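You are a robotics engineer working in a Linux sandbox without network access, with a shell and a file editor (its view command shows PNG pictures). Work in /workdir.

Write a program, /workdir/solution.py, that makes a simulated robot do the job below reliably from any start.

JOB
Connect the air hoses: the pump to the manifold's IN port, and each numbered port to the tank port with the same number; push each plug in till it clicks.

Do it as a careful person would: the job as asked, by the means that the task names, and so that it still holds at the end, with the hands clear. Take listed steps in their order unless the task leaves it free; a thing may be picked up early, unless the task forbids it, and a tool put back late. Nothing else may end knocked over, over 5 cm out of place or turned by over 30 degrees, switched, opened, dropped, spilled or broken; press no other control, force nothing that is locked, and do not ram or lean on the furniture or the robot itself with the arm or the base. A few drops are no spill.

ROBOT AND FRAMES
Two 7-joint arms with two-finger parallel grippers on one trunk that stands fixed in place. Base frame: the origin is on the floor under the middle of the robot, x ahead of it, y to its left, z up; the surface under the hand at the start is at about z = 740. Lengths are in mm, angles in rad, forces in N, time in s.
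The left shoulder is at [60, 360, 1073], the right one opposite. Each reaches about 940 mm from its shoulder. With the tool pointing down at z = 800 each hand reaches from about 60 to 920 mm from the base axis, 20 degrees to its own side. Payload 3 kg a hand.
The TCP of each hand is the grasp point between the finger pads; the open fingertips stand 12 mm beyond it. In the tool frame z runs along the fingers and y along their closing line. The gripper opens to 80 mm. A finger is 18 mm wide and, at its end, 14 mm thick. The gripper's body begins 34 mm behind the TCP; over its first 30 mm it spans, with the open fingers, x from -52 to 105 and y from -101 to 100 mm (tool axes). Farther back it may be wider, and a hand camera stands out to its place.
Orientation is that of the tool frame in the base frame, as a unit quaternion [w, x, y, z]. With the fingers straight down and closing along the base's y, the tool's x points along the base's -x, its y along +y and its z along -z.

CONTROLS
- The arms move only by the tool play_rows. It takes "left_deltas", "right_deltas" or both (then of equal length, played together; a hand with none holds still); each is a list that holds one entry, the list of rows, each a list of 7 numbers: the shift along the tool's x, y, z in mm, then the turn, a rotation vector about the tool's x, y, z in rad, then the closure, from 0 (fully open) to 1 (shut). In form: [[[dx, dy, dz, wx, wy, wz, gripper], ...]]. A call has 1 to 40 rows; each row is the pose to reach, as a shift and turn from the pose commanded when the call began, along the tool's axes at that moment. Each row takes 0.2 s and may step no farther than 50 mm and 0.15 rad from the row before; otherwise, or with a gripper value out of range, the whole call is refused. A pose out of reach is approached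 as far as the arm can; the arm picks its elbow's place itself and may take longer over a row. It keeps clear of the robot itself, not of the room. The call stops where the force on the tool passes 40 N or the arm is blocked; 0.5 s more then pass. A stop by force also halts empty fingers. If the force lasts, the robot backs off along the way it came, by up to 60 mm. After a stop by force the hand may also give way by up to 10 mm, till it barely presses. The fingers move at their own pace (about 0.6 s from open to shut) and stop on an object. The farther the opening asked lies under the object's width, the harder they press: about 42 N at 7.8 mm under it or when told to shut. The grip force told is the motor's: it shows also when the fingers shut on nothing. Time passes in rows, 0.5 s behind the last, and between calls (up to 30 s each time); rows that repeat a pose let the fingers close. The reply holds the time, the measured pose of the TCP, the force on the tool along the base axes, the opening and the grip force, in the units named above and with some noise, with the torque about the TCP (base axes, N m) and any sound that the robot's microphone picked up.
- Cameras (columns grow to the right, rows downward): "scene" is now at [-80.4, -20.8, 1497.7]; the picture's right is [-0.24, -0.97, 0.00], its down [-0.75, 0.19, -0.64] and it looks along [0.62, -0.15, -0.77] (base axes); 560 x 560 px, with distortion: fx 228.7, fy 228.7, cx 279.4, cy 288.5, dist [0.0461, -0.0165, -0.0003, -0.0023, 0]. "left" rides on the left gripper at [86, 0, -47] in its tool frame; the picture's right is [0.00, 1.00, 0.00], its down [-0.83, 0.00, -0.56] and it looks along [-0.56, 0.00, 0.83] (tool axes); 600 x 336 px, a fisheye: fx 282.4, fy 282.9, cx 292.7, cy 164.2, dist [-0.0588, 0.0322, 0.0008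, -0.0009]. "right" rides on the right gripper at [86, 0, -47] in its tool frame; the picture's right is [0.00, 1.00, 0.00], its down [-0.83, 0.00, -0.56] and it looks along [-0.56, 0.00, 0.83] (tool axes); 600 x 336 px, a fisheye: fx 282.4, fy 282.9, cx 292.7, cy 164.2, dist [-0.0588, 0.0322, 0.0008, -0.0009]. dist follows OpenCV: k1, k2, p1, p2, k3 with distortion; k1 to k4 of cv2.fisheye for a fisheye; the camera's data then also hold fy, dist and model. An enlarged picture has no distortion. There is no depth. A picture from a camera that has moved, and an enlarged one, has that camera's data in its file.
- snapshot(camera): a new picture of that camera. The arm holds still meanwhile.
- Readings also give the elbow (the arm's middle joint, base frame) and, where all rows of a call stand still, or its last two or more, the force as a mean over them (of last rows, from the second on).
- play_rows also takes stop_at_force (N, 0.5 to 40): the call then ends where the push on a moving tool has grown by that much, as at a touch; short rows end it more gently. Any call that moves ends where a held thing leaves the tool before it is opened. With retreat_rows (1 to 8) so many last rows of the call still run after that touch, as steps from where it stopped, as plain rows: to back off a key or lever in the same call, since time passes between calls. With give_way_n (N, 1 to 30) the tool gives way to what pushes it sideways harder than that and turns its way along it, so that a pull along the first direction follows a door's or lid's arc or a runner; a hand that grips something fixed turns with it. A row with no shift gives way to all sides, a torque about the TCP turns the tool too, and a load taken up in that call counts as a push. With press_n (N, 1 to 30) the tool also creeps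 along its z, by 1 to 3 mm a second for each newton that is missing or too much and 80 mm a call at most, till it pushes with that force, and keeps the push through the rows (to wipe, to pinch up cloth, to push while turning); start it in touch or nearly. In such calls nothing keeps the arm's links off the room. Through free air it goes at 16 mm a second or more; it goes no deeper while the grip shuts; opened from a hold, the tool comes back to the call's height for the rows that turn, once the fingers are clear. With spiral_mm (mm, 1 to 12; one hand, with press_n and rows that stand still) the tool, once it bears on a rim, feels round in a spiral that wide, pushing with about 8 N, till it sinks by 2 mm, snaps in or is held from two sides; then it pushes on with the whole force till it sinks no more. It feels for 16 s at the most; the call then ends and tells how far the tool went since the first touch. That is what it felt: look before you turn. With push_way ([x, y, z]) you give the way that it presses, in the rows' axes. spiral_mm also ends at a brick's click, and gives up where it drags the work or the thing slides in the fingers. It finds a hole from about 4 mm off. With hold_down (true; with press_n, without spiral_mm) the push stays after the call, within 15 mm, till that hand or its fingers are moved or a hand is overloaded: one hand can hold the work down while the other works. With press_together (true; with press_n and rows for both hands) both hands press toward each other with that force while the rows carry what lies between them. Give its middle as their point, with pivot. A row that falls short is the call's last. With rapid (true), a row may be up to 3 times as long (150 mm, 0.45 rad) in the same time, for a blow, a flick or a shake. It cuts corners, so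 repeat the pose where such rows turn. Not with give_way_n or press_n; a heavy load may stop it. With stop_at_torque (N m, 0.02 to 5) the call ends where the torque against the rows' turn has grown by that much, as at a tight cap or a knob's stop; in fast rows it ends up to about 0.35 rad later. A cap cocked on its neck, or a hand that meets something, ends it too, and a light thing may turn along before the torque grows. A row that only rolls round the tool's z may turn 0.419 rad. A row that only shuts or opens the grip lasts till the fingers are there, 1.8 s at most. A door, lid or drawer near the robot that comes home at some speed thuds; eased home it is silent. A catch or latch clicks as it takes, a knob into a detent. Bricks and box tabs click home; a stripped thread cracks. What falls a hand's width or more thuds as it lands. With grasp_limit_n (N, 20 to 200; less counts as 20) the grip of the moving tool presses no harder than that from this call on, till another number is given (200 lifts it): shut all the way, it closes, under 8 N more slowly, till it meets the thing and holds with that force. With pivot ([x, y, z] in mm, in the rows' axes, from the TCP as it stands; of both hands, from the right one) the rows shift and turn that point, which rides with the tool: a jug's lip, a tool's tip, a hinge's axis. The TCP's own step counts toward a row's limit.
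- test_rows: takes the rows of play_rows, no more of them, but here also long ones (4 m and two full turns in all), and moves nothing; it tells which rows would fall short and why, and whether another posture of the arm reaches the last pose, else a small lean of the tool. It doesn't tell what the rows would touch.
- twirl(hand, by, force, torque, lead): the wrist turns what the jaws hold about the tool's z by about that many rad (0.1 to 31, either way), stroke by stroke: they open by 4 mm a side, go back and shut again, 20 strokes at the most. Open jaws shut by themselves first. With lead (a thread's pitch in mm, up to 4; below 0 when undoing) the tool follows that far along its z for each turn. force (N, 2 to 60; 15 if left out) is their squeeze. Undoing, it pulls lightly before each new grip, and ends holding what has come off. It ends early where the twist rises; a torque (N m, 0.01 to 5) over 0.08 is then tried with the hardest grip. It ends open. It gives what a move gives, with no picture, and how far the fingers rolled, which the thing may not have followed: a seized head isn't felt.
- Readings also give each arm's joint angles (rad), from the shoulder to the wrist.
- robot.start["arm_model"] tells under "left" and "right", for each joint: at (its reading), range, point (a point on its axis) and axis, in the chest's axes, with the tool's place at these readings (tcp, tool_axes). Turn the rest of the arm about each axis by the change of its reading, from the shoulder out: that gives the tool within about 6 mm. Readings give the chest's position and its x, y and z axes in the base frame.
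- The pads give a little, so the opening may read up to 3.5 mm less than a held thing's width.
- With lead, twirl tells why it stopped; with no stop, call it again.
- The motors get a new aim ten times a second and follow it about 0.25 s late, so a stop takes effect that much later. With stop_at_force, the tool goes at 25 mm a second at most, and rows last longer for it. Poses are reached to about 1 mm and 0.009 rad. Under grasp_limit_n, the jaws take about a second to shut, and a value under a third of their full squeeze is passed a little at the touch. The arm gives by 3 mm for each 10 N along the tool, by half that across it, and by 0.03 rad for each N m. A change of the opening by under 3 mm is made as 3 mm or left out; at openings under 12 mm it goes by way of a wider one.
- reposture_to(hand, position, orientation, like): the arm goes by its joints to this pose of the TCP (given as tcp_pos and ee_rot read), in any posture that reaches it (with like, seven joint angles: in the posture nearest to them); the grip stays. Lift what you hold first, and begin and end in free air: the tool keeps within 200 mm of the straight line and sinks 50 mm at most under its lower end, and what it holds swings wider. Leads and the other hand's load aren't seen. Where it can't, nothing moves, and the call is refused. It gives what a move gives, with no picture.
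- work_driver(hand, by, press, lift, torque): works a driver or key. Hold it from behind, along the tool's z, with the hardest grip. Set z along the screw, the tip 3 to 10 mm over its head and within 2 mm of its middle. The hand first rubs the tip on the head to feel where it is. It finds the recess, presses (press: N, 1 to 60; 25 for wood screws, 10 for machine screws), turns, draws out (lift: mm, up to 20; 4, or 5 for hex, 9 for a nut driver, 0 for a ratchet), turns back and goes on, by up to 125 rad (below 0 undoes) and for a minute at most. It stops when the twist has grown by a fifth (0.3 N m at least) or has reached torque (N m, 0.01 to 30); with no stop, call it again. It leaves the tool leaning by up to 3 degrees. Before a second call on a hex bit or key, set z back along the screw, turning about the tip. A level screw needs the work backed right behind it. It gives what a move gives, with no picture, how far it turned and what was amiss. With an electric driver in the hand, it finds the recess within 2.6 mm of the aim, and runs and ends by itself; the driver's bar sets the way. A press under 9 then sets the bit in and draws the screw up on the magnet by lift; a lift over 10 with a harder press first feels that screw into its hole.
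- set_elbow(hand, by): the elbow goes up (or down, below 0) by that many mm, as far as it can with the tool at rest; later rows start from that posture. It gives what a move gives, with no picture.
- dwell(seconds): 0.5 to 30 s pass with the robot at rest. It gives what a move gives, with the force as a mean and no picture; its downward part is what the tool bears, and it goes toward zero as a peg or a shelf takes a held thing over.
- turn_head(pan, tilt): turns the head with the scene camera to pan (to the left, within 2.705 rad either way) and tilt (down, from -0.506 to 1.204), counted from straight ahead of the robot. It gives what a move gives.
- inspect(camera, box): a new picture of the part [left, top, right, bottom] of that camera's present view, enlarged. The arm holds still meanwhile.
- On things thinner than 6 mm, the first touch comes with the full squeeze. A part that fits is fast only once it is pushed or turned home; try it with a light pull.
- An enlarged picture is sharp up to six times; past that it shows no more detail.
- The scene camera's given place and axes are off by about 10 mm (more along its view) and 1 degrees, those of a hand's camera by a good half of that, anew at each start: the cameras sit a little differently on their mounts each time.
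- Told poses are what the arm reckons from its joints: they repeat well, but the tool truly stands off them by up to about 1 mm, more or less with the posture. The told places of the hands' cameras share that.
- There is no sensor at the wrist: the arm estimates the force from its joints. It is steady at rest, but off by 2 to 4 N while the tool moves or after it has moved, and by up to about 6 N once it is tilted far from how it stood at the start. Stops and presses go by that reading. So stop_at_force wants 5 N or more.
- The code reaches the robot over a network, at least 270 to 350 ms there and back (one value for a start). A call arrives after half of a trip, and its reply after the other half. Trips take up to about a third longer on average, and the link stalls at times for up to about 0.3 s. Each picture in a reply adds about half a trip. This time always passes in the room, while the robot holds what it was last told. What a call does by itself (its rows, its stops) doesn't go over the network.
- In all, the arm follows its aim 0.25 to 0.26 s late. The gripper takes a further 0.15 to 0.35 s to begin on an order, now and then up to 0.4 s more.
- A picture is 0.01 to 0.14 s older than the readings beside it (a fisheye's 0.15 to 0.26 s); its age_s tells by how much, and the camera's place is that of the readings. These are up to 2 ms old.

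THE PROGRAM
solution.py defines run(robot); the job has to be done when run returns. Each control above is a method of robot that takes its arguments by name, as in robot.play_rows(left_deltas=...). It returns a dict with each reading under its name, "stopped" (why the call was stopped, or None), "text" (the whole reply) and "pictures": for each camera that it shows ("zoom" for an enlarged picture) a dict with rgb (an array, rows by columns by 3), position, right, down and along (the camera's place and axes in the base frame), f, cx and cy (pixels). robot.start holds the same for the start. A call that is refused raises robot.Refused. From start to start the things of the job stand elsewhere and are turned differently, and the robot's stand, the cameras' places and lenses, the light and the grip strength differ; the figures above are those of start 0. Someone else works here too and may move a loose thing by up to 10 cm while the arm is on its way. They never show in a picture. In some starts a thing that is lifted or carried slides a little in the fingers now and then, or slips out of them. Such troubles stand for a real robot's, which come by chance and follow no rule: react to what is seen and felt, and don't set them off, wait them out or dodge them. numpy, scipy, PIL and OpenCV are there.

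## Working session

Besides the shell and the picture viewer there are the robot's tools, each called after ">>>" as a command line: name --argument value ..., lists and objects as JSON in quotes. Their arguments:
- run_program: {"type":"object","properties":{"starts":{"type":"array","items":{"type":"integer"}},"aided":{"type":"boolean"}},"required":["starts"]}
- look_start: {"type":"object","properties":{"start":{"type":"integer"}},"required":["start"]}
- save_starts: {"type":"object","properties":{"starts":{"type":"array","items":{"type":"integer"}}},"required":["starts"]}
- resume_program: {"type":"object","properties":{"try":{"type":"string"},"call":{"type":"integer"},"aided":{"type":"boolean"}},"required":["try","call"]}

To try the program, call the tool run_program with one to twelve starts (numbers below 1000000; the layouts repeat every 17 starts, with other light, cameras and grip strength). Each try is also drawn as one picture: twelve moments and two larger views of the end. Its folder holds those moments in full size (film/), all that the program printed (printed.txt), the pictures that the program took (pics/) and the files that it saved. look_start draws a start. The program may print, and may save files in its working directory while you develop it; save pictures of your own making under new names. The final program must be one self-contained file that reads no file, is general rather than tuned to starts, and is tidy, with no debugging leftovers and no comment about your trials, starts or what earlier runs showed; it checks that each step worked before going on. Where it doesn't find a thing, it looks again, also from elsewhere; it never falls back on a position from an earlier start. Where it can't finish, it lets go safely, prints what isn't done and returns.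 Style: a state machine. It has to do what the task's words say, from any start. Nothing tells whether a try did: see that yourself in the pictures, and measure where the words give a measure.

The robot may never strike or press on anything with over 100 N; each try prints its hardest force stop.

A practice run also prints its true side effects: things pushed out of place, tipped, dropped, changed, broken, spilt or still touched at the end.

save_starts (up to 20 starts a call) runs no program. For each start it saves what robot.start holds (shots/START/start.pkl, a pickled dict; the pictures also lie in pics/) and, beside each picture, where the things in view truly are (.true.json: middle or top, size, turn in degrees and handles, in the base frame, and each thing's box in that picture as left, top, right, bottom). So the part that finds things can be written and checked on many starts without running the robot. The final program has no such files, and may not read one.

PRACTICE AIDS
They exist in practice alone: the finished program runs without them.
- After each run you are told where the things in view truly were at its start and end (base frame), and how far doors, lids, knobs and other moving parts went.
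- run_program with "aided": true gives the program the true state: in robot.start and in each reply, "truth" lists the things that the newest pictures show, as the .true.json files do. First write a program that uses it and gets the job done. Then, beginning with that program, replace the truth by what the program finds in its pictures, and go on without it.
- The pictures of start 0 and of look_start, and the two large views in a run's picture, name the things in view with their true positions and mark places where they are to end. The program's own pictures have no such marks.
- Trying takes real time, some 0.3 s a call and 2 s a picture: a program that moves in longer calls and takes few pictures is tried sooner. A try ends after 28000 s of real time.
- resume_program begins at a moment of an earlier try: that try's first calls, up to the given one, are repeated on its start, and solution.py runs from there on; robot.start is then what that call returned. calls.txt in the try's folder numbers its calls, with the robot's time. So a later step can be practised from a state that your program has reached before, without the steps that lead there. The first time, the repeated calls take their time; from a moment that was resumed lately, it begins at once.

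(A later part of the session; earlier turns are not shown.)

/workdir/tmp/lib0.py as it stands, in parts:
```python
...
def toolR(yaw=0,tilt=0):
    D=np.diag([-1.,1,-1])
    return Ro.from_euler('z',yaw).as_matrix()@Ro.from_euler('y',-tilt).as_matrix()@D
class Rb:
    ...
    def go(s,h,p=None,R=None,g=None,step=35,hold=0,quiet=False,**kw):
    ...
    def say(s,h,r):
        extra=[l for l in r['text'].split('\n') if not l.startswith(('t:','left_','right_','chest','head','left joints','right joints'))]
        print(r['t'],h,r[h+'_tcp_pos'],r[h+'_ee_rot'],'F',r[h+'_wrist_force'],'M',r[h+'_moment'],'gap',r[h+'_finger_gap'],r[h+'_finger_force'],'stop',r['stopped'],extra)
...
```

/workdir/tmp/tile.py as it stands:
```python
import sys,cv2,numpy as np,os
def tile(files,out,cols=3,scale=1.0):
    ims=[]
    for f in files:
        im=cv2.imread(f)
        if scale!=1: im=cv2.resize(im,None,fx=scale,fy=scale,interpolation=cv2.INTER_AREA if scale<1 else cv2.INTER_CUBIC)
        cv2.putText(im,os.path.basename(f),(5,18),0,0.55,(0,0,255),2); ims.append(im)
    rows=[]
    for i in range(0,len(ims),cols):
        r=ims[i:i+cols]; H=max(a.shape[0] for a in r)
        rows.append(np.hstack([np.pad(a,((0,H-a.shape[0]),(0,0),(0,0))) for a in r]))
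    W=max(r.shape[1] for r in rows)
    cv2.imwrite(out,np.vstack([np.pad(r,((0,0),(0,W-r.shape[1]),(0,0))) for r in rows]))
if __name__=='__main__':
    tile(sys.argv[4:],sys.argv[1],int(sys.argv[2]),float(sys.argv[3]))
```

View /workdir/tmp/a.png

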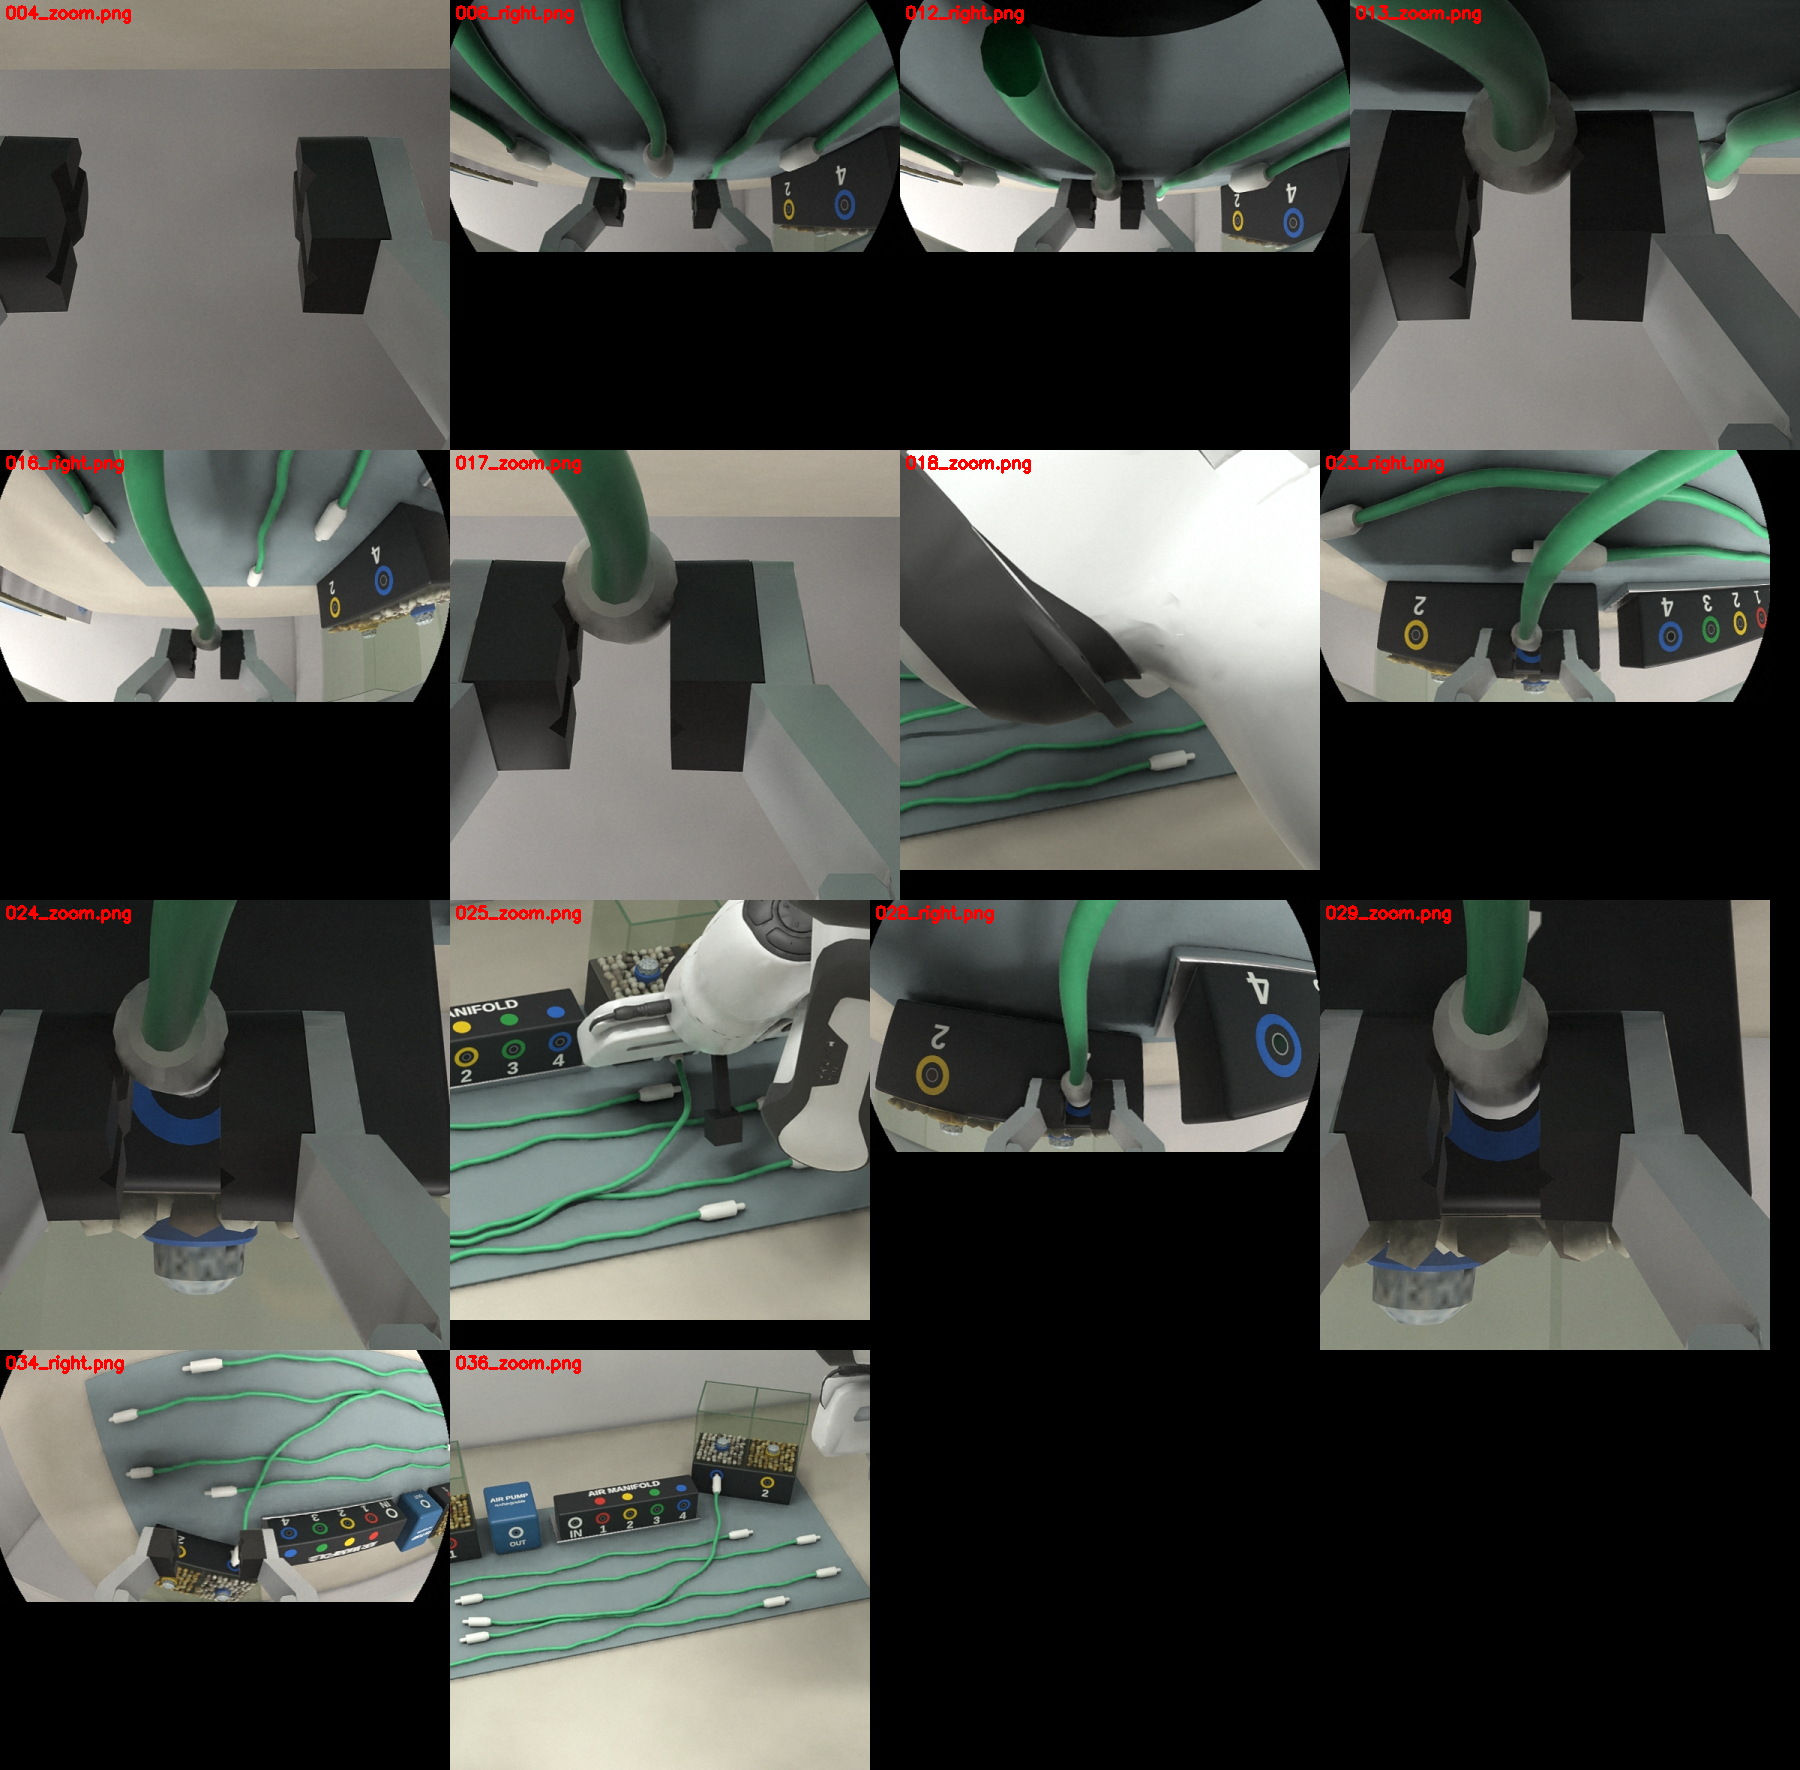

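```bash
cd /workdir; cat runs/008_start0/calls.txt | tr '\n' ';'; cat tmp/lib0.py tmp/ring0.py - > solution.py <<'E'
def run(robot):
    b=Rb(robot); th=np.radians(33); b.g['right']=1
    sc=dict(position=[-80.4,-20.8,1497.7],right=[-0.2415,-0.9704,0.0],down=[-0.7491,0.1864,-0.6357],along=[0.6169,-0.1535,-0.7719],f=228.7,cx=279.4,cy=288.5)
    def plugs(r): print([t['centre'] for t in r['truth'] if t['name']=='hose plug' and t['centre'][2]>760],[(t['name'],t['centre'],t.get('yaw')) for t in r['truth'] if 'hose' not in t['name']])
    Ri=toolR(0,th)
    y=-310.5; z=797
    b.go('right',[690,y,z],Ri)
    b.go('right',[702,y,z],Ri)
    plugs(robot.snapshot(camera='right'))
    for x in np.arange(704,724,1.0):
        r=b.go('right',[x,y,z],Ri,hold=2); print('   cmd',x,end=' '); plugs(r)
        if r['right_wrist_force'][0]<-28: break
    robot.inspect(camera='right',box=[230,200,360,336])
    b.go('right',g=0.65,hold=1)
    b.go('right',b.P['right'][0]+[-20,0,60])
    b.go('right',[680,y,850],toolR())
    plugs(robot.snapshot(camera='right'))
    robot.inspect(camera='right',box=[230,170,360,300])
E
```

```text
1 2.5 s play_rows;2 6.2 s play_rows;3 6.5 s inspect;4 8.1 s play_rows;5 8.5 s snapshot;6 11.9 s play_rows;7 13.2 s dwell;8 14.2 s play_rows;9 16.1 s play_rows;10 16.4 s snapshot;11 16.8 s inspect;12 18.2 s play_rows;13 18.5 s snapshot;14 19.0 s inspect;15 19.4 s inspect;16 23.2 s play_rows;17 24.6 s play_rows;18 25.8 s play_rows;19 26.1 s snapshot;20 26.6 s inspect;21 27.0 s inspect;22 37.2 s play_rows;23 37.5 s snapshot;24 38.0 s inspect;25 41.0 s play_rows;26 42.3 s play_rows;27 44.2 s play_rows;28 44.5 s snapshot;29 46.7 s play_rows;30 47.0 s inspect;
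```

>>> resume_program --try "008_start0" --call 17 --aided true

```text
start 0: the program ran to its end; ended at 63 s after 29 calls; force stops 0; side effects: none; picture: runs/009_start0/film.png
truly, at the start (base frame, mm): green air hose middle [687.0, -126.0, 748.0]; hose plug middle [685.0, 144.0, 751.0], turned -164.0 degrees; hose plug middle [688.0, -395.0, 752.0], turned -32.0 degrees; green air hose middle [649.0, -226.0, 748.0]; hose plug middle [648.0, 44.0, 751.0], turned -164.0 degrees; hose plug middle [651.0, -495.0, 752.0], turned -32.0 degrees; green air hose middle [611.0, -126.0, 748.0]; hose plug middle [609.0, 143.0, 751.0], turned -164.0 degrees; hose plug middle [612.0, -395.0, 751.0], turned -9.0 degrees; green air hose middle [573.0, -226.0, 748.0]; hose plug middle [572.0, 43.0, 751.0], turned -156.0 degrees; hose plug middle [575.0, -496.0, 751.0], turned -9.0 degrees; green air hose middle [535.0, -126.0, 748.0]; hose plug middle [533.0, 143.0, 751.0], turned -155.0 degrees; hose plug middle [536.0, -396.0, 751.0], turned -9.0 degrees; blue and yellow twin tank middle [784.0, -450.0, 822.0], turned -90.0 degrees
truly, at the end (base frame, mm): green air hose middle [687.0, -126.0, 748.0]; hose plug middle [685.0, 144.0, 751.0], turned -70.0 degrees; hose plug middle [688.0, -395.0, 751.0], turned -12.0 degrees; green air hose middle [649.0, -226.0, 748.0]; hose plug middle [648.0, 44.0, 751.0], turned -26.0 degrees; hose plug middle [651.0, -495.0, 751.0], turned -52.0 degrees; green air hose middle [588.0, -201.0, 758.0]; hose plug middle [602.0, 41.0, 752.0], turned -14.0 degrees; hose plug middle [730.0, -313.0, 787.0], turned 146.0 degrees; green air hose middle [573.0, -226.0, 748.0]; hose plug middle [572.0, 43.0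, 752.0], turned -7.0 degrees; hose plug middle [575.0, -496.0, 751.0], turned -11.0 degrees; green air hose middle [534.0, -126.0, 748.0]; hose plug middle [533.0, 143.0, 752.0], turned -8.0 degrees; hose plug middle [536.0, -396.0, 752.0], turned -8.0 degrees; air manifold middle [777.0, -223.0, 776.0], turned -88.0 degrees
7.0]] [('air manifold', [773.0, -223.0, 776.0], -89.0)]
44.7 right [712.4, -311.2, 797.6] [0.285, 0.001, 0.959, 0.001] F [-7.5, 0.9, -1.5] M [-0.37, -0.1, -0.09] gap 11.4 42.3 stop None []
   cmd 715.0 [[723.0, -312.0, 787.0]] [('air manifold', [773.0, -223.0, 776.0], -89.0)]
46.1 right [712.5, -311.3, 797.6] [0.285, 0.001, 0.959, 0.001] F [-8.4, 0.9, -1.2] M [-0.38, -0.12, -0.1] gap 11.4 42.0 stop None []
   cmd 716.0 [[723.0, -312.0, 787.0]] [('air manifold', [774.0, -223.0, 776.0], -89.0)]
47.5 right [713.7, -311.5, 797.5] [0.285, 0.001, 0.959, 0.001] F [-8.0, 0.6, -1.1] M [-0.36, -0.07, 0.05] gap 11.4 42.2 stop None []
   cmd 717.0 [[724.0, -312.0, 787.0]] [('air manifold', [774.0, -223.0, 776.0], -89.0)]
49.0 right [715.2, -311.7, 797.3] [0.285, 0.001, 0.959, 0.001] F [-8.2, 0.4, -1.3] M [-0.3, -0.06, 0.0] gap 11.4 41.7 stop None []
   cmd 718.0 [[726.0, -312.0, 787.0]] [('air manifold', [775.0, -223.0, 776.0], -89.0)]
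50.4 right [715.3, -311.7, 797.3] [0.285, 0.001, 0.959, 0.001] F [-8.6, 0.3, -1.1] M [-0.29, -0.03, -0.02] gap 11.4 42.1 stop None []
   cmd 719.0 [[726.0, -312.0, 787.0]] [('air manifold', [775.0, -223.0, 776.0], -89.0)]
51.8 right [716.6, -312.1, 797.6] [0.285, 0.001, 0.959, 0.001] F [-8.3, 0.6, -0.8] M [-0.22, 0.01, 0.02] gap 11.4 42.1 stop None []
   cmd 720.0 [[727.0, -312.0, 787.0]] [('air manifold', [776.0, -223.0, 776.0], -88.0)]
53.2 right [718.9, -312.2, 797.2] [0.285, 0.002, 0.959, 0.0] F [-6.2, -0.8, -1.4] M [-0.22, 0.0, 0.09] gap 11.4 42.3 stop None []
   cmd 721.0 [[729.0, -313.0, 787.0]] [('air manifold', [777.0, -223.0, 776.0], -88.0)]
54.6 right [719.0, -312.2, 797.2] [0.285, 0.001, 0.959, 0.0] F [-6.0, -0.9, -1.3] M [-0.19, -0.02, 0.08] gap 11.4 41.6 stop None []
   cmd 722.0 [[729.0, -313.0, 787.0]] [('air manifold', [777.0, -223.0, 776.0], -88.0)]
56.0 right [719.4, -312.2, 797.3] [0.284, 0.002, 0.959, 0.0] F [-9.3, -0.9, -0.5] M [-0.21, 0.0, 0.07] gap 11.4 42.2 stop None []
   cmd 723.0 [[730.0, -313.0, 787.0]] [('air manifold', [777.0, -223.0, 776.0], -88.0)]
58.5 right [719.4, -312.1, 797.2] [0.284, 0.002, 0.959, 0.0] F [-1.4, 0.8, -1.0] M [-0.2, -0.07, 0.1] gap 28.6 0.0 stop None []
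59.7 right [701.4, -311.2, 857.5] [0.284, 0.001, 0.959, -0.001] F [0.4, 1.1, -1.7] M [-0.24, 0.01, 0.06] gap 28.6 0.1 stop None []
61.6 right [677.5, -311.2, 850.2] [-0.001, -0.001, 1.0, 0.001] F [1.6, -1.3, 0.1] M [0.03, 0.36, -0.04] gap 28.6 0.0 stop None []
[[730.0, -313.0, 787.0]] [('air manifold', [777.0, -223.0, 776.0], -88.0)]
```

```bash
cd /workdir; D=$(ls -d runs/* | tail -1); cat $D/printed.txt | cut -c1-220;  python3 tmp/tile.py tmp/a.png 4 0.75 $(ls $D/pics/*.png | tail -n 4)
```

```text
26.2 right [689.7, -310.7, 797.3] [0.287, 0.0, 0.958, 0.001] F [-0.1, 0.1, -2.1] M [-0.21, -0.11, 0.02] gap 11.4 42.0 stop None []
27.3 right [701.2, -310.7, 796.8] [0.286, 0.0, 0.958, 0.001] F [-0.3, 1.0, -1.9] M [-0.28, -0.08, -0.06] gap 11.4 41.6 stop None []
[[712.0, -311.0, 786.0]] [('air manifold', [772.0, -223.0, 776.0], -90.0)]
29.1 right [703.8, -311.7, 796.9] [0.286, 0.0, 0.958, 0.001] F [-0.1, 1.3, -2.0] M [-0.27, -0.21, -0.09] gap 11.4 41.9 stop None []
   cmd 704.0 [[714.0, -312.0, 786.0]] [('air manifold', [772.0, -223.0, 776.0], -90.0)]
30.6 right [704.6, -311.1, 796.7] [0.286, 0.0, 0.958, 0.001] F [0.2, 1.4, -1.8] M [-0.39, -0.12, 0.03] gap 11.4 41.7 stop None []
   cmd 705.0 [[715.0, -312.0, 786.0]] [('air manifold', [772.0, -223.0, 776.0], -90.0)]
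32.0 right [705.3, -311.3, 797.2] [0.286, 0.0, 0.958, 0.001] F [0.2, 1.4, -1.7] M [-0.37, 0.02, -0.08] gap 11.4 41.3 stop None []
   cmd 706.0 [[716.0, -312.0, 787.0]] [('air manifold', [772.0, -223.0, 776.0], -90.0)]
33.4 right [706.4, -311.5, 797.0] [0.286, 0.0, 0.958, 0.001] F [-0.3, 2.0, -1.8] M [-0.42, -0.11, -0.02] gap 11.4 41.6 stop None []
   cmd 707.0 [[717.0, -312.0, 787.0]] [('air manifold', [772.0, -223.0, 776.0], -90.0)]
34.8 right [707.3, -310.8, 797.4] [0.287, 0.0, 0.958, 0.001] F [-1.4, 1.0, -1.3] M [-0.33, -0.13, -0.04] gap 11.4 42.0 stop None []
   cmd 708.0 [[718.0, -311.0, 787.0]] [('air manifold', [772.0, -223.0, 776.0], -90.0)]
36.2 right [707.7, -310.9, 797.4] [0.286, 0.0, 0.958, 0.001] F [-2.8, 1.6, -2.0] M [-0.34, -0.11, 0.01] gap 11.4 42.3 stop None []
   cmd 709.0 [[718.0, -311.0, 787.0]] [('air manifold', [772.0, -223.0, 776.0], -90.0)]
37.6 right [708.0, -311.1, 797.4] [0.286, 0.0, 0.958, 0.001] F [-3.2, 1.8, -2.3] M [-0.35, -0.09, 0.0] gap 11.4 42.0 stop None []
   cmd 710.0 [[719.0, -311.0, 787.0]] [('air manifold', [772.0, -223.0, 776.0], -90.0)]
39.0 right [709.1, -310.9, 797.3] [0.285, -0.001, 0.959, 0.001] F [-4.6, 2.2, -2.5] M [-0.4, -0.03, 0.02] gap 11.4 42.5 stop None []
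   cmd 711.0 [[720.0, -311.0, 787.0]] [('air manifold', [772.0, -223.0, 776.0], -90.0)]
40.5 right [709.5, -310.9, 797.4] [0.285, -0.001, 0.959, 0.001] F [-6.0, 2.4, -2.3] M [-0.41, -0.09, 0.01] gap 11.4 42.0 stop None []
   cmd 712.0 [[720.0, -311.0, 787.0]] [('air manifold', [772.0, -223.0, 776.0], -90.0)]
41.9 right [709.7, -311.0, 797.4] [0.285, -0.001, 0.959, 0.001] F [-6.8, 2.7, -2.2] M [-0.42, -0.1, 0.01] gap 11.4 42.4 stop None []
   cmd 713.0 [[720.0, -311.0, 787.0]] [('air manifold', [772.0, -223.0, 776.0], -90.0)]
43.3 right [711.0, -311.1, 797.4] [0.285, 0.0, 0.959, 0.001] F [-7.4, 1.4, -2.0] M [-0.4, -0.11, -0.14] gap 11.4 41.9 stop None []
   cmd 714.0 [[722.0, -311.0, 787.0]] [('air manifold', [773.0, -223.0, 776.0], -89.0)]
44.7 right [712.4, -311.2, 797.6] [0.285, 0.001, 0.959, 0.001] F [-7.5, 0.9, -1.5] M [-0.37, -0.1, -0.09] gap 11.4 42.3 stop None []
   cmd 715.0 [[723.0, -312.0, 787.0]] [('air manifold', [773.0, -223.0, 776.0], -89.0)]
46.1 right [712.5, -311.3, 797.6] [0.285, 0.001, 0.959, 0.001] F [-8.4, 0.9, -1.2] M [-0.38, -0.12, -0.1] gap 11.4 42.0 stop None []
   cmd 716.0 [[723.0, -312.0, 787.0]] [('air manifold', [774.0, -223.0, 776.0], -89.0)]
47.5 right [713.7, -311.5, 797.5] [0.285, 0.001, 0.959, 0.001] F [-8.0, 0.6, -1.1] M [-0.36, -0.07, 0.05] gap 11.4 42.2 stop None []
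   cmd 717.0 [[724.0, -312.0, 787.0]] [('air manifold', [774.0, -223.0, 776.0], -89.0)]
49.0 right [715.2, -311.7, 797.3] [0.285, 0.001, 0.959, 0.001] F [-8.2, 0.4, -1.3] M [-0.3, -0.06, 0.0] gap 11.4 41.7 stop None []
   cmd 718.0 [[726.0, -312.0, 787.0]] [('air manifold', [775.0, -223.0, 776.0], -89.0)]
50.4 right [715.3, -311.7, 797.3] [0.285, 0.001, 0.959, 0.001] F [-8.6, 0.3, -1.1] M [-0.29, -0.03, -0.02] gap 11.4 42.1 stop None []
   cmd 719.0 [[726.0, -312.0, 787.0]] [('air manifold', [775.0, -223.0, 776.0], -89.0)]
51.8 right [716.6, -312.1, 797.6] [0.285, 0.001, 0.959, 0.001] F [-8.3, 0.6, -0.8] M [-0.22, 0.01, 0.02] gap 11.4 42.1 stop None []
   cmd 720.0 [[727.0, -312.0, 787.0]] [('air manifold', [776.0, -223.0, 776.0], -88.0)]
53.2 right [718.9, -312.2, 797.2] [0.285, 0.002, 0.959, 0.0] F [-6.2, -0.8, -1.4] M [-0.22, 0.0, 0.09] gap 11.4 42.3 stop None []
   cmd 721.0 [[729.0, -313.0, 787.0]] [('air manifold', [777.0, -223.0, 776.0], -88.0)]
54.6 right [719.0, -312.2, 797.2] [0.285, 0.001, 0.959, 0.0] F [-6.0, -0.9, -1.3] M [-0.19, -0.02, 0.08] gap 11.4 41.6 stop None []
   cmd 722.0 [[729.0, -313.0, 787.0]] [('air manifold', [777.0, -223.0, 776.0], -88.0)]
56.0 right [719.4, -312.2, 797.3] [0.284, 0.002, 0.959, 0.0] F [-9.3, -0.9, -0.5] M [-0.21, 0.0, 0.07] gap 11.4 42.2 stop None []
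   cmd 723.0 [[730.0, -313.0, 787.0]] [('air manifold', [777.0, -223.0, 776.0], -88.0)]
58.5 right [719.4, -312.1, 797.2] [0.284, 0.002, 0.959, 0.0] F [-1.4, 0.8, -1.0] M [-0.2, -0.07, 0.1] gap 28.6 0.0 stop None []
59.7 right [701.4, -311.2, 857.5] [0.284, 0.001, 0.959, -0.001] F [0.4, 1.1, -1.7] M [-0.24, 0.01, 0.06] gap 28.6 0.1 stop None []
61.6 right [677.5, -311.2, 850.2] [-0.001, -0.001, 1.0, 0.001] F [1.6, -1.3, 0.1] M [0.03, 0.36, -0.04] gap 28.6 0.0 stop None []
[[730.0, -313.0, 787.0]] [('air manifold', [777.0, -223.0, 776.0], -88.0)]
```

View /workdir/tmp/a.png

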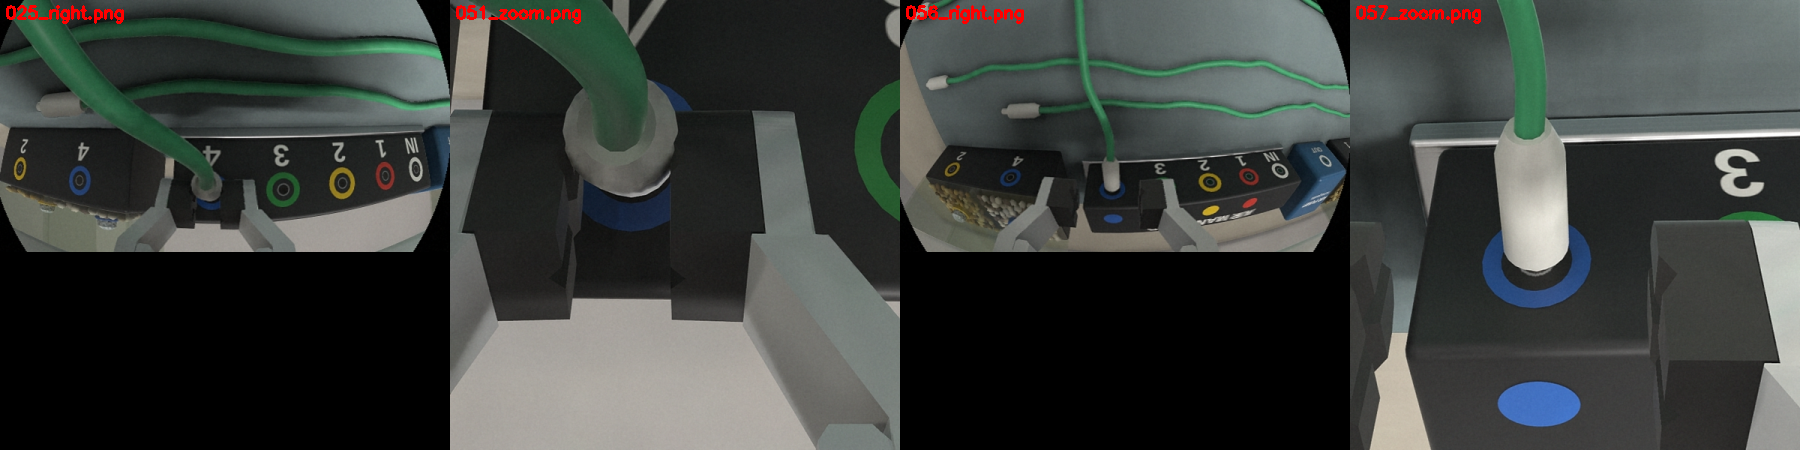

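```bash
cd /workdir; cat >> tmp/lib0.py <<'E'
def brief(r,h='right'):
    extra=[l for l in r['text'].split('\n') if not l.startswith(('t:','left_','right_','chest','head','left joints','right joints'))]
    print(r[h+'_tcp_pos'],'F',r[h+'_wrist_force'],'M',r[h+'_moment'],[t['centre'] for t in r['truth'] if t['name']=='hose plug' and t['centre'][2]>760],[(t['centre'],t.get('yaw')) for t in r['truth'] if 'hose' not in t['name']],extra)
E
cat tmp/lib0.py tmp/ring0.py - > solution.py <<'E'
def run(robot):
    b=Rb(robot); th=np.radians(33); b.g['right']=1
    Ri=toolR(0,th)
    y=-222.3; z=797.5
    b.go('right',[690,y,z],Ri,quiet=True)
    b.go('right',[702,y,z],Ri,quiet=True)
    robot.snapshot(camera='right')
    for x in np.arange(705,725,1.0):
        r=b.go('right',[x,y,z],Ri,hold=2,quiet=True); print(x,end=' '); brief(r)
        if r['right_wrist_force'][0]<-28: break
    b.go('right',g=0.65,hold=1,quiet=True)
    b.go('right',b.P['right'][0]+[-20,0,60],quiet=True)
    b.go('right',[710,y,850],toolR(0,-0.3),quiet=True)
    robot.inspect(camera='right',box=[230,130,360,260])
    b.go('right',[600,-400,1000],toolR(0,0.3),quiet=True)
    robot.snapshot(camera='right')
E
```

```text
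(no output)
```

>>> resume_program --try "008_start0" --call 17 --aided true

```text
start 0: the program ran to its end; ended at 67 s after 29 calls; force stops 0; side effects: none; picture: runs/010_start0/film.png
truly, at the start (base frame, mm): green air hose middle [687.0, -126.0, 748.0]; hose plug middle [685.0, 144.0, 751.0], turned -164.0 degrees; hose plug middle [688.0, -395.0, 752.0], turned -32.0 degrees; green air hose middle [649.0, -226.0, 748.0]; hose plug middle [648.0, 44.0, 751.0], turned -164.0 degrees; hose plug middle [651.0, -495.0, 752.0], turned -32.0 degrees; green air hose middle [611.0, -126.0, 748.0]; hose plug middle [609.0, 143.0, 751.0], turned -164.0 degrees; hose plug middle [612.0, -395.0, 751.0], turned -9.0 degrees; green air hose middle [573.0, -226.0, 748.0]; hose plug middle [572.0, 43.0, 751.0], turned -156.0 degrees; hose plug middle [575.0, -496.0, 751.0], turned -9.0 degrees; green air hose middle [535.0, -126.0, 748.0]; hose plug middle [533.0, 143.0, 751.0], turned -155.0 degrees; hose plug middle [536.0, -396.0, 751.0], turned -9.0 degrees; blue and yellow twin tank middle [784.0, -450.0, 822.0], turned -90.0 degrees
truly, at the end (base frame, mm): green air hose middle [687.0, -126.0, 748.0]; hose plug middle [685.0, 144.0, 751.0], turned -69.0 degrees; hose plug middle [689.0, -395.0, 751.0], turned -8.0 degrees; green air hose middle [649.0, -226.0, 748.0]; hose plug middle [648.0, 44.0, 751.0], turned -80.0 degrees; hose plug middle [651.0, -495.0, 751.0], turned -9.0 degrees; green air hose middle [593.0, -181.0, 760.0]; hose plug middle [600.0, 41.0, 752.0], turned -12.0 degrees; hose plug middle [731.0, -223.0, 787.0], turned 157.0 degrees; green air hose middle [573.0, -226.0, 748.0]; hose plug middle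 [572.0, 43.0, 751.0], turned -9.0 degrees; hose plug middle [575.0, -496.0, 751.0], turned -21.0 degrees; green air hose middle [535.0, -126.0, 748.0]; hose plug middle [533.0, 143.0, 751.0], turned -9.0 degrees; hose plug middle [537.0, -396.0, 752.0], turned -175.0 degrees; blue and yellow twin tank middle [784.0, -450.0, 822.0], turned -90.0 degrees
.8] F [0.5, 0.6, -0.8] M [-0.29, 0.0, 0.17] [[715.0, -223.0, 787.0]] [([772.0, -223.0, 776.0], -90.0)] []
707.0 [706.0, -222.6, 797.8] F [0.6, 0.9, -1.0] M [-0.28, 0.01, 0.06] [[716.0, -223.0, 787.0]] [([772.0, -223.0, 776.0], -90.0)] []
708.0 [707.0, -222.9, 797.7] F [-0.9, 1.4, -1.1] M [-0.33, 0.1, 0.08] [[718.0, -223.0, 787.0]] [([772.0, -223.0, 776.0], -90.0)] []
709.0 [707.5, -222.9, 797.7] F [-1.7, 1.6, -1.4] M [-0.29, 0.09, 0.08] [[718.0, -223.0, 787.0]] [([772.0, -223.0, 776.0], -90.0)] []
710.0 [708.0, -223.0, 797.7] F [-2.9, 1.6, -1.3] M [-0.31, 0.07, 0.11] [[719.0, -223.0, 787.0]] [([772.0, -223.0, 776.0], -90.0)] []
711.0 [708.6, -223.3, 797.7] F [-4.1, 0.6, -0.9] M [-0.32, 0.09, 0.01] [[719.0, -223.0, 787.0]] [([772.0, -223.0, 776.0], -90.0)] []
712.0 [709.0, -223.3, 797.8] F [-5.4, 0.3, -0.5] M [-0.3, 0.1, 0.01] [[720.0, -223.0, 787.0]] [([772.0, -223.0, 776.0], -90.0)] []
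713.0 [709.8, -222.9, 797.8] F [-6.9, -0.2, -0.1] M [-0.17, 0.09, 0.02] [[720.0, -223.0, 787.0]] [([772.0, -223.0, 776.0], -90.0)] []
714.0 [710.0, -222.8, 797.8] F [-8.3, -0.4, 0.2] M [-0.2, 0.09, 0.0] [[721.0, -223.0, 787.0]] [([773.0, -223.0, 776.0], -90.0)] []
715.0 [710.7, -223.0, 797.7] F [-9.1, -0.3, 0.3] M [-0.2, 0.03, 0.08] [[721.0, -223.0, 787.0]] [([773.0, -223.0, 776.0], -90.0)] []
716.0 [710.9, -223.0, 797.7] F [-11.4, -0.1, 0.7] M [-0.22, 0.04, 0.05] [[722.0, -223.0, 787.0]] [([773.0, -223.0, 776.0], -90.0)] []
717.0 [711.0, -223.1, 797.7] F [-11.6, 0.0, 0.7] M [-0.23, 0.06, 0.04] [[722.0, -223.0, 787.0]] [([773.0, -223.0, 776.0], -90.0)] []
718.0 [712.4, -223.0, 797.9] F [-12.1, 0.8, 0.6] M [-0.24, 0.02, 0.05] [[723.0, -223.0, 787.0]] [([774.0, -223.0, 776.0], -90.0)] []
719.0 [715.4, -224.1, 797.7] F [-7.9, -0.9, 0.2] M [-0.22, 0.22, -0.08] [[726.0, -224.0, 787.0]] [([777.0, -224.0, 776.0], -88.0)] []
720.0 [715.5, -224.1, 797.7] F [-10.6, -1.1, 0.7] M [-0.22, 0.25, -0.09] [[726.0, -224.0, 787.0]] [([777.0, -224.0, 776.0], -88.0)] []
721.0 [716.1, -223.8, 797.7] F [-10.7, -1.3, 0.3] M [-0.25, 0.14, -0.11] [[727.0, -224.0, 787.0]] [([777.0, -224.0, 776.0], -89.0)] []
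722.0 [716.5, -223.8, 797.7] F [-12.5, -1.4, 0.8] M [-0.28, 0.14, -0.1] [[727.0, -224.0, 787.0]] [([778.0, -223.0, 776.0], -89.0)] []
723.0 [717.1, -223.8, 797.4] F [-12.5, -1.8, 1.0] M [-0.3, 0.11, -0.09] [[728.0, -224.0, 787.0]] [([778.0, -223.0, 776.0], -89.0)] []
724.0 [719.9, -222.8, 797.4] F [-7.9, 0.1, -0.7] M [-0.1, 0.1, 0.08] [[731.0, -223.0, 787.0]] [([781.0, -223.0, 776.0], -90.0)] []
```

```bash
cd /workdir; D=$(ls -d runs/* | tail -1); head -8 $D/printed.txt | cut -c1-220;  python3 tmp/tile.py tmp/a.png 4 1 $(ls $D/pics/*.png | tail -n 2)
```

```text
705.0 [704.9, -222.8, 797.8] F [0.5, 0.6, -0.8] M [-0.29, 0.0, 0.16] [[716.0, -223.0, 787.0]] [([772.0, -223.0, 776.0], -90.0)] []
706.0 [704.9, -222.8, 797.8] F [0.5, 0.6, -0.8] M [-0.29, 0.0, 0.17] [[715.0, -223.0, 787.0]] [([772.0, -223.0, 776.0], -90.0)] []
707.0 [706.0, -222.6, 797.8] F [0.6, 0.9, -1.0] M [-0.28, 0.01, 0.06] [[716.0, -223.0, 787.0]] [([772.0, -223.0, 776.0], -90.0)] []
708.0 [707.0, -222.9, 797.7] F [-0.9, 1.4, -1.1] M [-0.33, 0.1, 0.08] [[718.0, -223.0, 787.0]] [([772.0, -223.0, 776.0], -90.0)] []
709.0 [707.5, -222.9, 797.7] F [-1.7, 1.6, -1.4] M [-0.29, 0.09, 0.08] [[718.0, -223.0, 787.0]] [([772.0, -223.0, 776.0], -90.0)] []
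710.0 [708.0, -223.0, 797.7] F [-2.9, 1.6, -1.3] M [-0.31, 0.07, 0.11] [[719.0, -223.0, 787.0]] [([772.0, -223.0, 776.0], -90.0)] []
711.0 [708.6, -223.3, 797.7] F [-4.1, 0.6, -0.9] M [-0.32, 0.09, 0.01] [[719.0, -223.0, 787.0]] [([772.0, -223.0, 776.0], -90.0)] []
712.0 [709.0, -223.3, 797.8] F [-5.4, 0.3, -0.5] M [-0.3, 0.1, 0.01] [[720.0, -223.0, 787.0]] [([772.0, -223.0, 776.0], -90.0)] []
```

View /workdir/tmp/a.png

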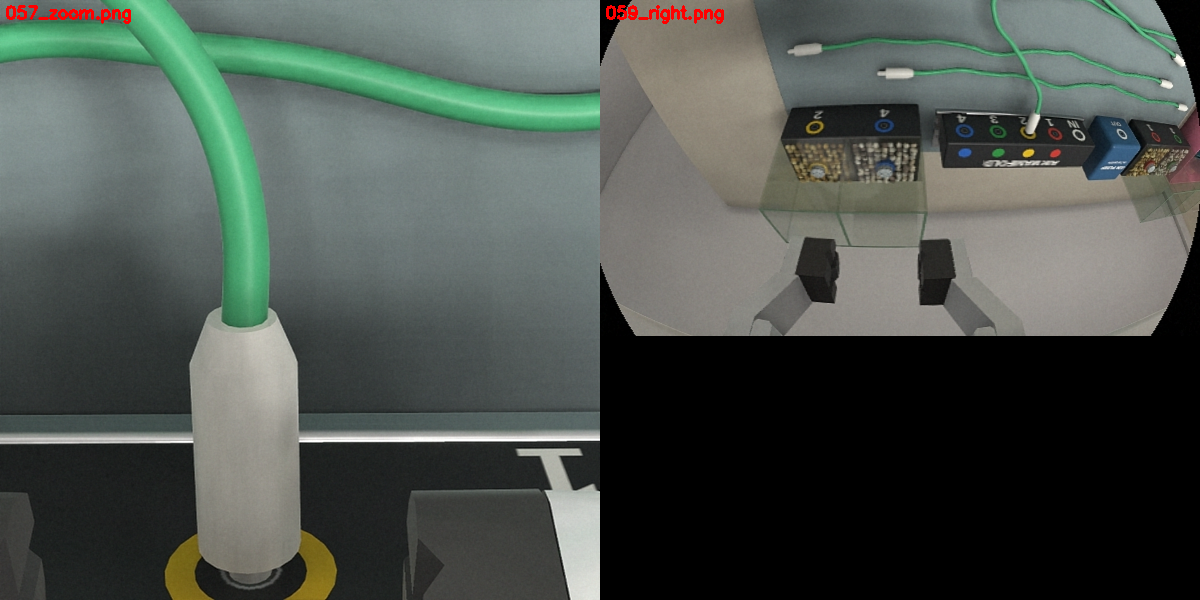

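```bash
cd /workdir; cat runs/010_start0/calls.txt | tr '\n' ';' | cut -c300-900; cat tmp/lib0.py tmp/ring0.py - > solution.py <<'E'
def run(robot):
    b=Rb(robot); th=np.radians(33); b.g['right']=1
    Ri=toolR(0,th)
    y=-222.3; z=797.5
    b.P['right']=(np.array([714,y,z]),Ri)
    print([t for t in robot.start['truth'] if 'hose' not in t['name']])
    for x,dz in [(714,2),(715,4),(716,6),(717,8),(718,9),(719,10),(720,11),(721,12),(722,13),(723,14),(724,15),(725,16),(726,16),(727,16),(728,16),(729,16)]:
        r=b.go('right',[x,y,z-dz],Ri,hold=2,quiet=True); print(x,dz,end=' '); brief(r)
        if r['right_wrist_force'][0]<-28: break
    robot.inspect(camera='right',box=[230,200,360,336])
    b.go('right',g=0.65,hold=1,quiet=True)
    b.go('right',b.P['right'][0]+[-20,0,60],quiet=True)
    b.go('right',[710,y,850],toolR(0,-0.3),quiet=True)
    robot.inspect(camera='right',box=[230,150,360,280])
E
```

```text
s play_rows;18 27.4 s play_rows;19 29.1 s play_rows;20 29.4 s snapshot;21 31.0 s play_rows;22 32.5 s play_rows;23 33.9 s play_rows;24 35.3 s play_rows;25 36.7 s play_rows;26 38.1 s play_rows;27 39.5 s play_rows;28 41.0 s play_rows;29 42.4 s play_rows;30 43.8 s play_rows;31 45.2 s play_rows;32 46.6 s play_rows;33 48.0 s play_rows;34 49.5 s play_rows;35 50.9 s play_rows;36 52.3 s play_rows;37 53.7 s play_rows;38 55.1 s play_rows;39 56.5 s play_rows;40 58.0 s play_rows;41 60.0 s play_rows;42 61.2 s play_rows;43 63.6 s play_rows;44 63.9 s inspect;45 66.5 s play_rows;46 66.8 s snapshot;
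```

>>> resume_program --try "010_start0" --call 30 --aided true

```text
start 0: the program ran to its end; ended at 73 s after 21 calls; force stops 0; side effects: none; picture: runs/011_start0/film.png
truly, at the start (base frame, mm): green air hose middle [687.0, -126.0, 748.0]; hose plug middle [685.0, 144.0, 751.0], turned -164.0 degrees; hose plug middle [688.0, -395.0, 752.0], turned -32.0 degrees; green air hose middle [649.0, -226.0, 748.0]; hose plug middle [648.0, 44.0, 751.0], turned -164.0 degrees; hose plug middle [651.0, -495.0, 752.0], turned -32.0 degrees; green air hose middle [611.0, -126.0, 748.0]; hose plug middle [609.0, 143.0, 751.0], turned -164.0 degrees; hose plug middle [612.0, -395.0, 751.0], turned -9.0 degrees; green air hose middle [573.0, -226.0, 748.0]; hose plug middle [572.0, 43.0, 751.0], turned -156.0 degrees; hose plug middle [575.0, -496.0, 751.0], turned -9.0 degrees; green air hose middle [535.0, -126.0, 748.0]; hose plug middle [533.0, 143.0, 751.0], turned -155.0 degrees; hose plug middle [536.0, -396.0, 751.0], turned -9.0 degrees; blue and yellow twin tank middle [784.0, -450.0, 822.0], turned -90.0 degrees
truly, at the end (base frame, mm): green air hose middle [687.0, -126.0, 748.0]; hose plug middle [685.0, 144.0, 751.0], turned -29.0 degrees; hose plug middle [689.0, -395.0, 751.0], turned -40.0 degrees; green air hose middle [649.0, -226.0, 748.0]; hose plug middle [648.0, 44.0, 751.0], turned -135.0 degrees; hose plug middle [652.0, -495.0, 752.0], turned -9.0 degrees; green air hose middle [596.0, -188.0, 754.0]; hose plug middle [602.0, 41.0, 752.0], turned -13.0 degrees; hose plug middle [735.0, -236.0, 782.0], turned -101.0 degrees; green air hose middle [573.0, -226.0, 748.0]; hose plug middle [572.0,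 43.0, 752.0], turned -10.0 degrees; hose plug middle [576.0, -495.0, 752.0], turned -7.0 degrees; green air hose middle [532.0, -126.0, 748.0]; hose plug middle [534.0, 143.0, 752.0], turned -11.0 degrees; hose plug middle [537.0, -396.0, 752.0], turned 0.0 degrees; air manifold middle [785.0, -223.0, 776.0], turned -90.0 degrees
[{'name': 'air manifold', 'centre': [773.0, -223.0, 776.0], 'size': [240.0, 70.0, 62.0], 'yaw': -90.0, 'tilt': 0, 'foot_top_z': [745.0, 807.0]}]
714 2 [710.6, -222.9, 797.8] F [-9.7, -0.3, 3.1] M [-0.15, 0.01, 0.06] [[721.0, -223.0, 787.0]] [([773.0, -223.0, 776.0], -90.0)] []
715 4 [710.9, -223.0, 795.5] F [-9.9, -0.4, 3.6] M [-0.29, 0.03, 0.09] [[721.0, -223.0, 786.0]] [([773.0, -223.0, 776.0], -90.0)] []
716 6 [711.2, -222.9, 794.4] F [-13.7, -0.9, 5.8] M [-0.14, 0.18, 0.14] [[722.0, -223.0, 785.0]] [([773.0, -223.0, 776.0], -90.0)] []
717 8 [711.6, -223.0, 794.1] F [-15.2, -1.3, 7.5] M [-0.14, 0.2, 0.15] [[722.0, -223.0, 785.0]] [([773.0, -223.0, 776.0], -90.0)] []
718 9 [712.0, -222.9, 792.3] F [-16.5, -1.5, 7.5] M [-0.16, 0.32, 0.08] [[722.0, -223.0, 784.0]] [([773.0, -223.0, 776.0], -90.0)] []
719 10 [712.5, -222.8, 791.6] F [-18.5, -2.9, 8.7] M [-0.19, 0.33, 0.05] [[722.0, -223.0, 783.0]] [([773.0, -223.0, 776.0], -90.0)] []
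720 11 [717.1, -222.8, 790.6] F [-6.3, -0.2, 6.0] M [-0.18, 0.17, 0.06] [[727.0, -223.0, 783.0]] [([778.0, -222.0, 776.0], -88.0)] []
721 12 [717.8, -222.9, 789.9] F [-8.4, -1.4, 8.2] M [-0.16, 0.15, 0.04] [[727.0, -223.0, 783.0]] [([778.0, -222.0, 776.0], -88.0)] []
722 13 [718.6, -222.9, 789.5] F [-10.3, -1.8, 9.1] M [-0.14, 0.12, 0.02] [[727.0, -223.0, 782.0]] [([778.0, -222.0, 776.0], -88.0)] []
723 14 [718.8, -222.9, 789.3] F [-13.6, -2.0, 10.8] M [-0.16, 0.07, 0.03] [[727.0, -223.0, 782.0]] [([778.0, -222.0, 776.0], -88.0)] []
724 15 [719.1, -222.6, 788.8] F [-16.6, -1.7, 12.1] M [-0.16, 0.1, 0.05] [[728.0, -223.0, 782.0]] [([778.0, -222.0, 776.0], -88.0)] []
725 16 [719.3, -222.6, 788.6] F [-17.3, -2.0, 12.8] M [-0.17, 0.09, 0.06] [[728.0, -223.0, 782.0]] [([778.0, -222.0, 776.0], -88.0)] []
726 16 [719.7, -222.6, 788.0] F [-19.3, -1.3, 12.3] M [-0.17, 0.08, 0.09] [[728.0, -223.0, 781.0]] [([779.0, -222.0, 776.0], -88.0)] []
727 16 [720.1, -222.6, 787.5] F [-21.7, -1.0, 11.3] M [-0.17, 0.02, 0.1] [[728.0, -223.0, 781.0]] [([779.0, -222.0, 776.0], -88.0)] []
728 16 [720.7, -222.7, 787.2] F [-21.6, -1.0, 11.4] M [-0.16, 0.03, 0.1] [[729.0, -223.0, 781.0]] [([779.0, -222.0, 776.0], -88.0)] []
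729 16 [726.2, -222.3, 786.7] F [-8.0, -0.4, 7.7] M [-0.18, 0.05, 0.05] [[734.0, -223.0, 781.0]] [([785.0, -223.0, 776.0], -90.0)] []
```

```bash
cd /workdir; D=$(ls -d runs/* | tail -1); head -4 $D/printed.txt | cut -c1-220;  python3 tmp/tile.py tmp/a.png 4 0.7 $(ls $D/pics/*.png | tail -n 2)
```

```text
[{'name': 'air manifold', 'centre': [773.0, -223.0, 776.0], 'size': [240.0, 70.0, 62.0], 'yaw': -90.0, 'tilt': 0, 'foot_top_z': [745.0, 807.0]}]
714 2 [710.6, -222.9, 797.8] F [-9.7, -0.3, 3.1] M [-0.15, 0.01, 0.06] [[721.0, -223.0, 787.0]] [([773.0, -223.0, 776.0], -90.0)] []
715 4 [710.9, -223.0, 795.5] F [-9.9, -0.4, 3.6] M [-0.29, 0.03, 0.09] [[721.0, -223.0, 786.0]] [([773.0, -223.0, 776.0], -90.0)] []
716 6 [711.2, -222.9, 794.4] F [-13.7, -0.9, 5.8] M [-0.14, 0.18, 0.14] [[722.0, -223.0, 785.0]] [([773.0, -223.0, 776.0], -90.0)] []
```

View /workdir/tmp/a.png

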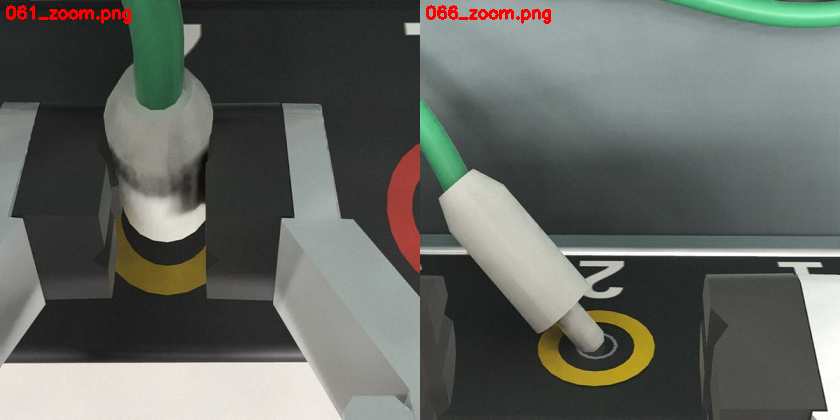

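```bash
cd /workdir; cat tmp/lib0.py tmp/ring0.py - > solution.py <<'E'
def run(robot):
    b=Rb(robot); th=np.radians(33); b.g['right']=1
    Ri=toolR(0,th)
    y=58.3; z=797.3
    b.go('right',[620,-200,850],Ri,quiet=True)
    b.go('right',[620,y,850],Ri,quiet=True)
    b.go('right',[690,y,z],Ri)
    b.go('left',[650,200,1050],toolR(),g=1)
    b.go('left',[785,100,950],toolR())
    b.go('left',[785,100,918],toolR())
    r=robot.play_rows(left_deltas=[[[0,0,0,0,0,0,1]]*12],press_n=28,hold_down=True); b.say('left',r)
    b.go('right',[700,y,z],Ri)
    robot.snapshot(camera='right')
    for x in np.arange(703,730,1.0):
        r=b.go('right',[x,y,z],Ri,hold=2,quiet=True); print(x,end=' '); brief(r)
        if r['right_wrist_force'][0]<-28: break
    robot.inspect(camera='right',box=[230,200,360,336])
E
```

```text
(no output)
```

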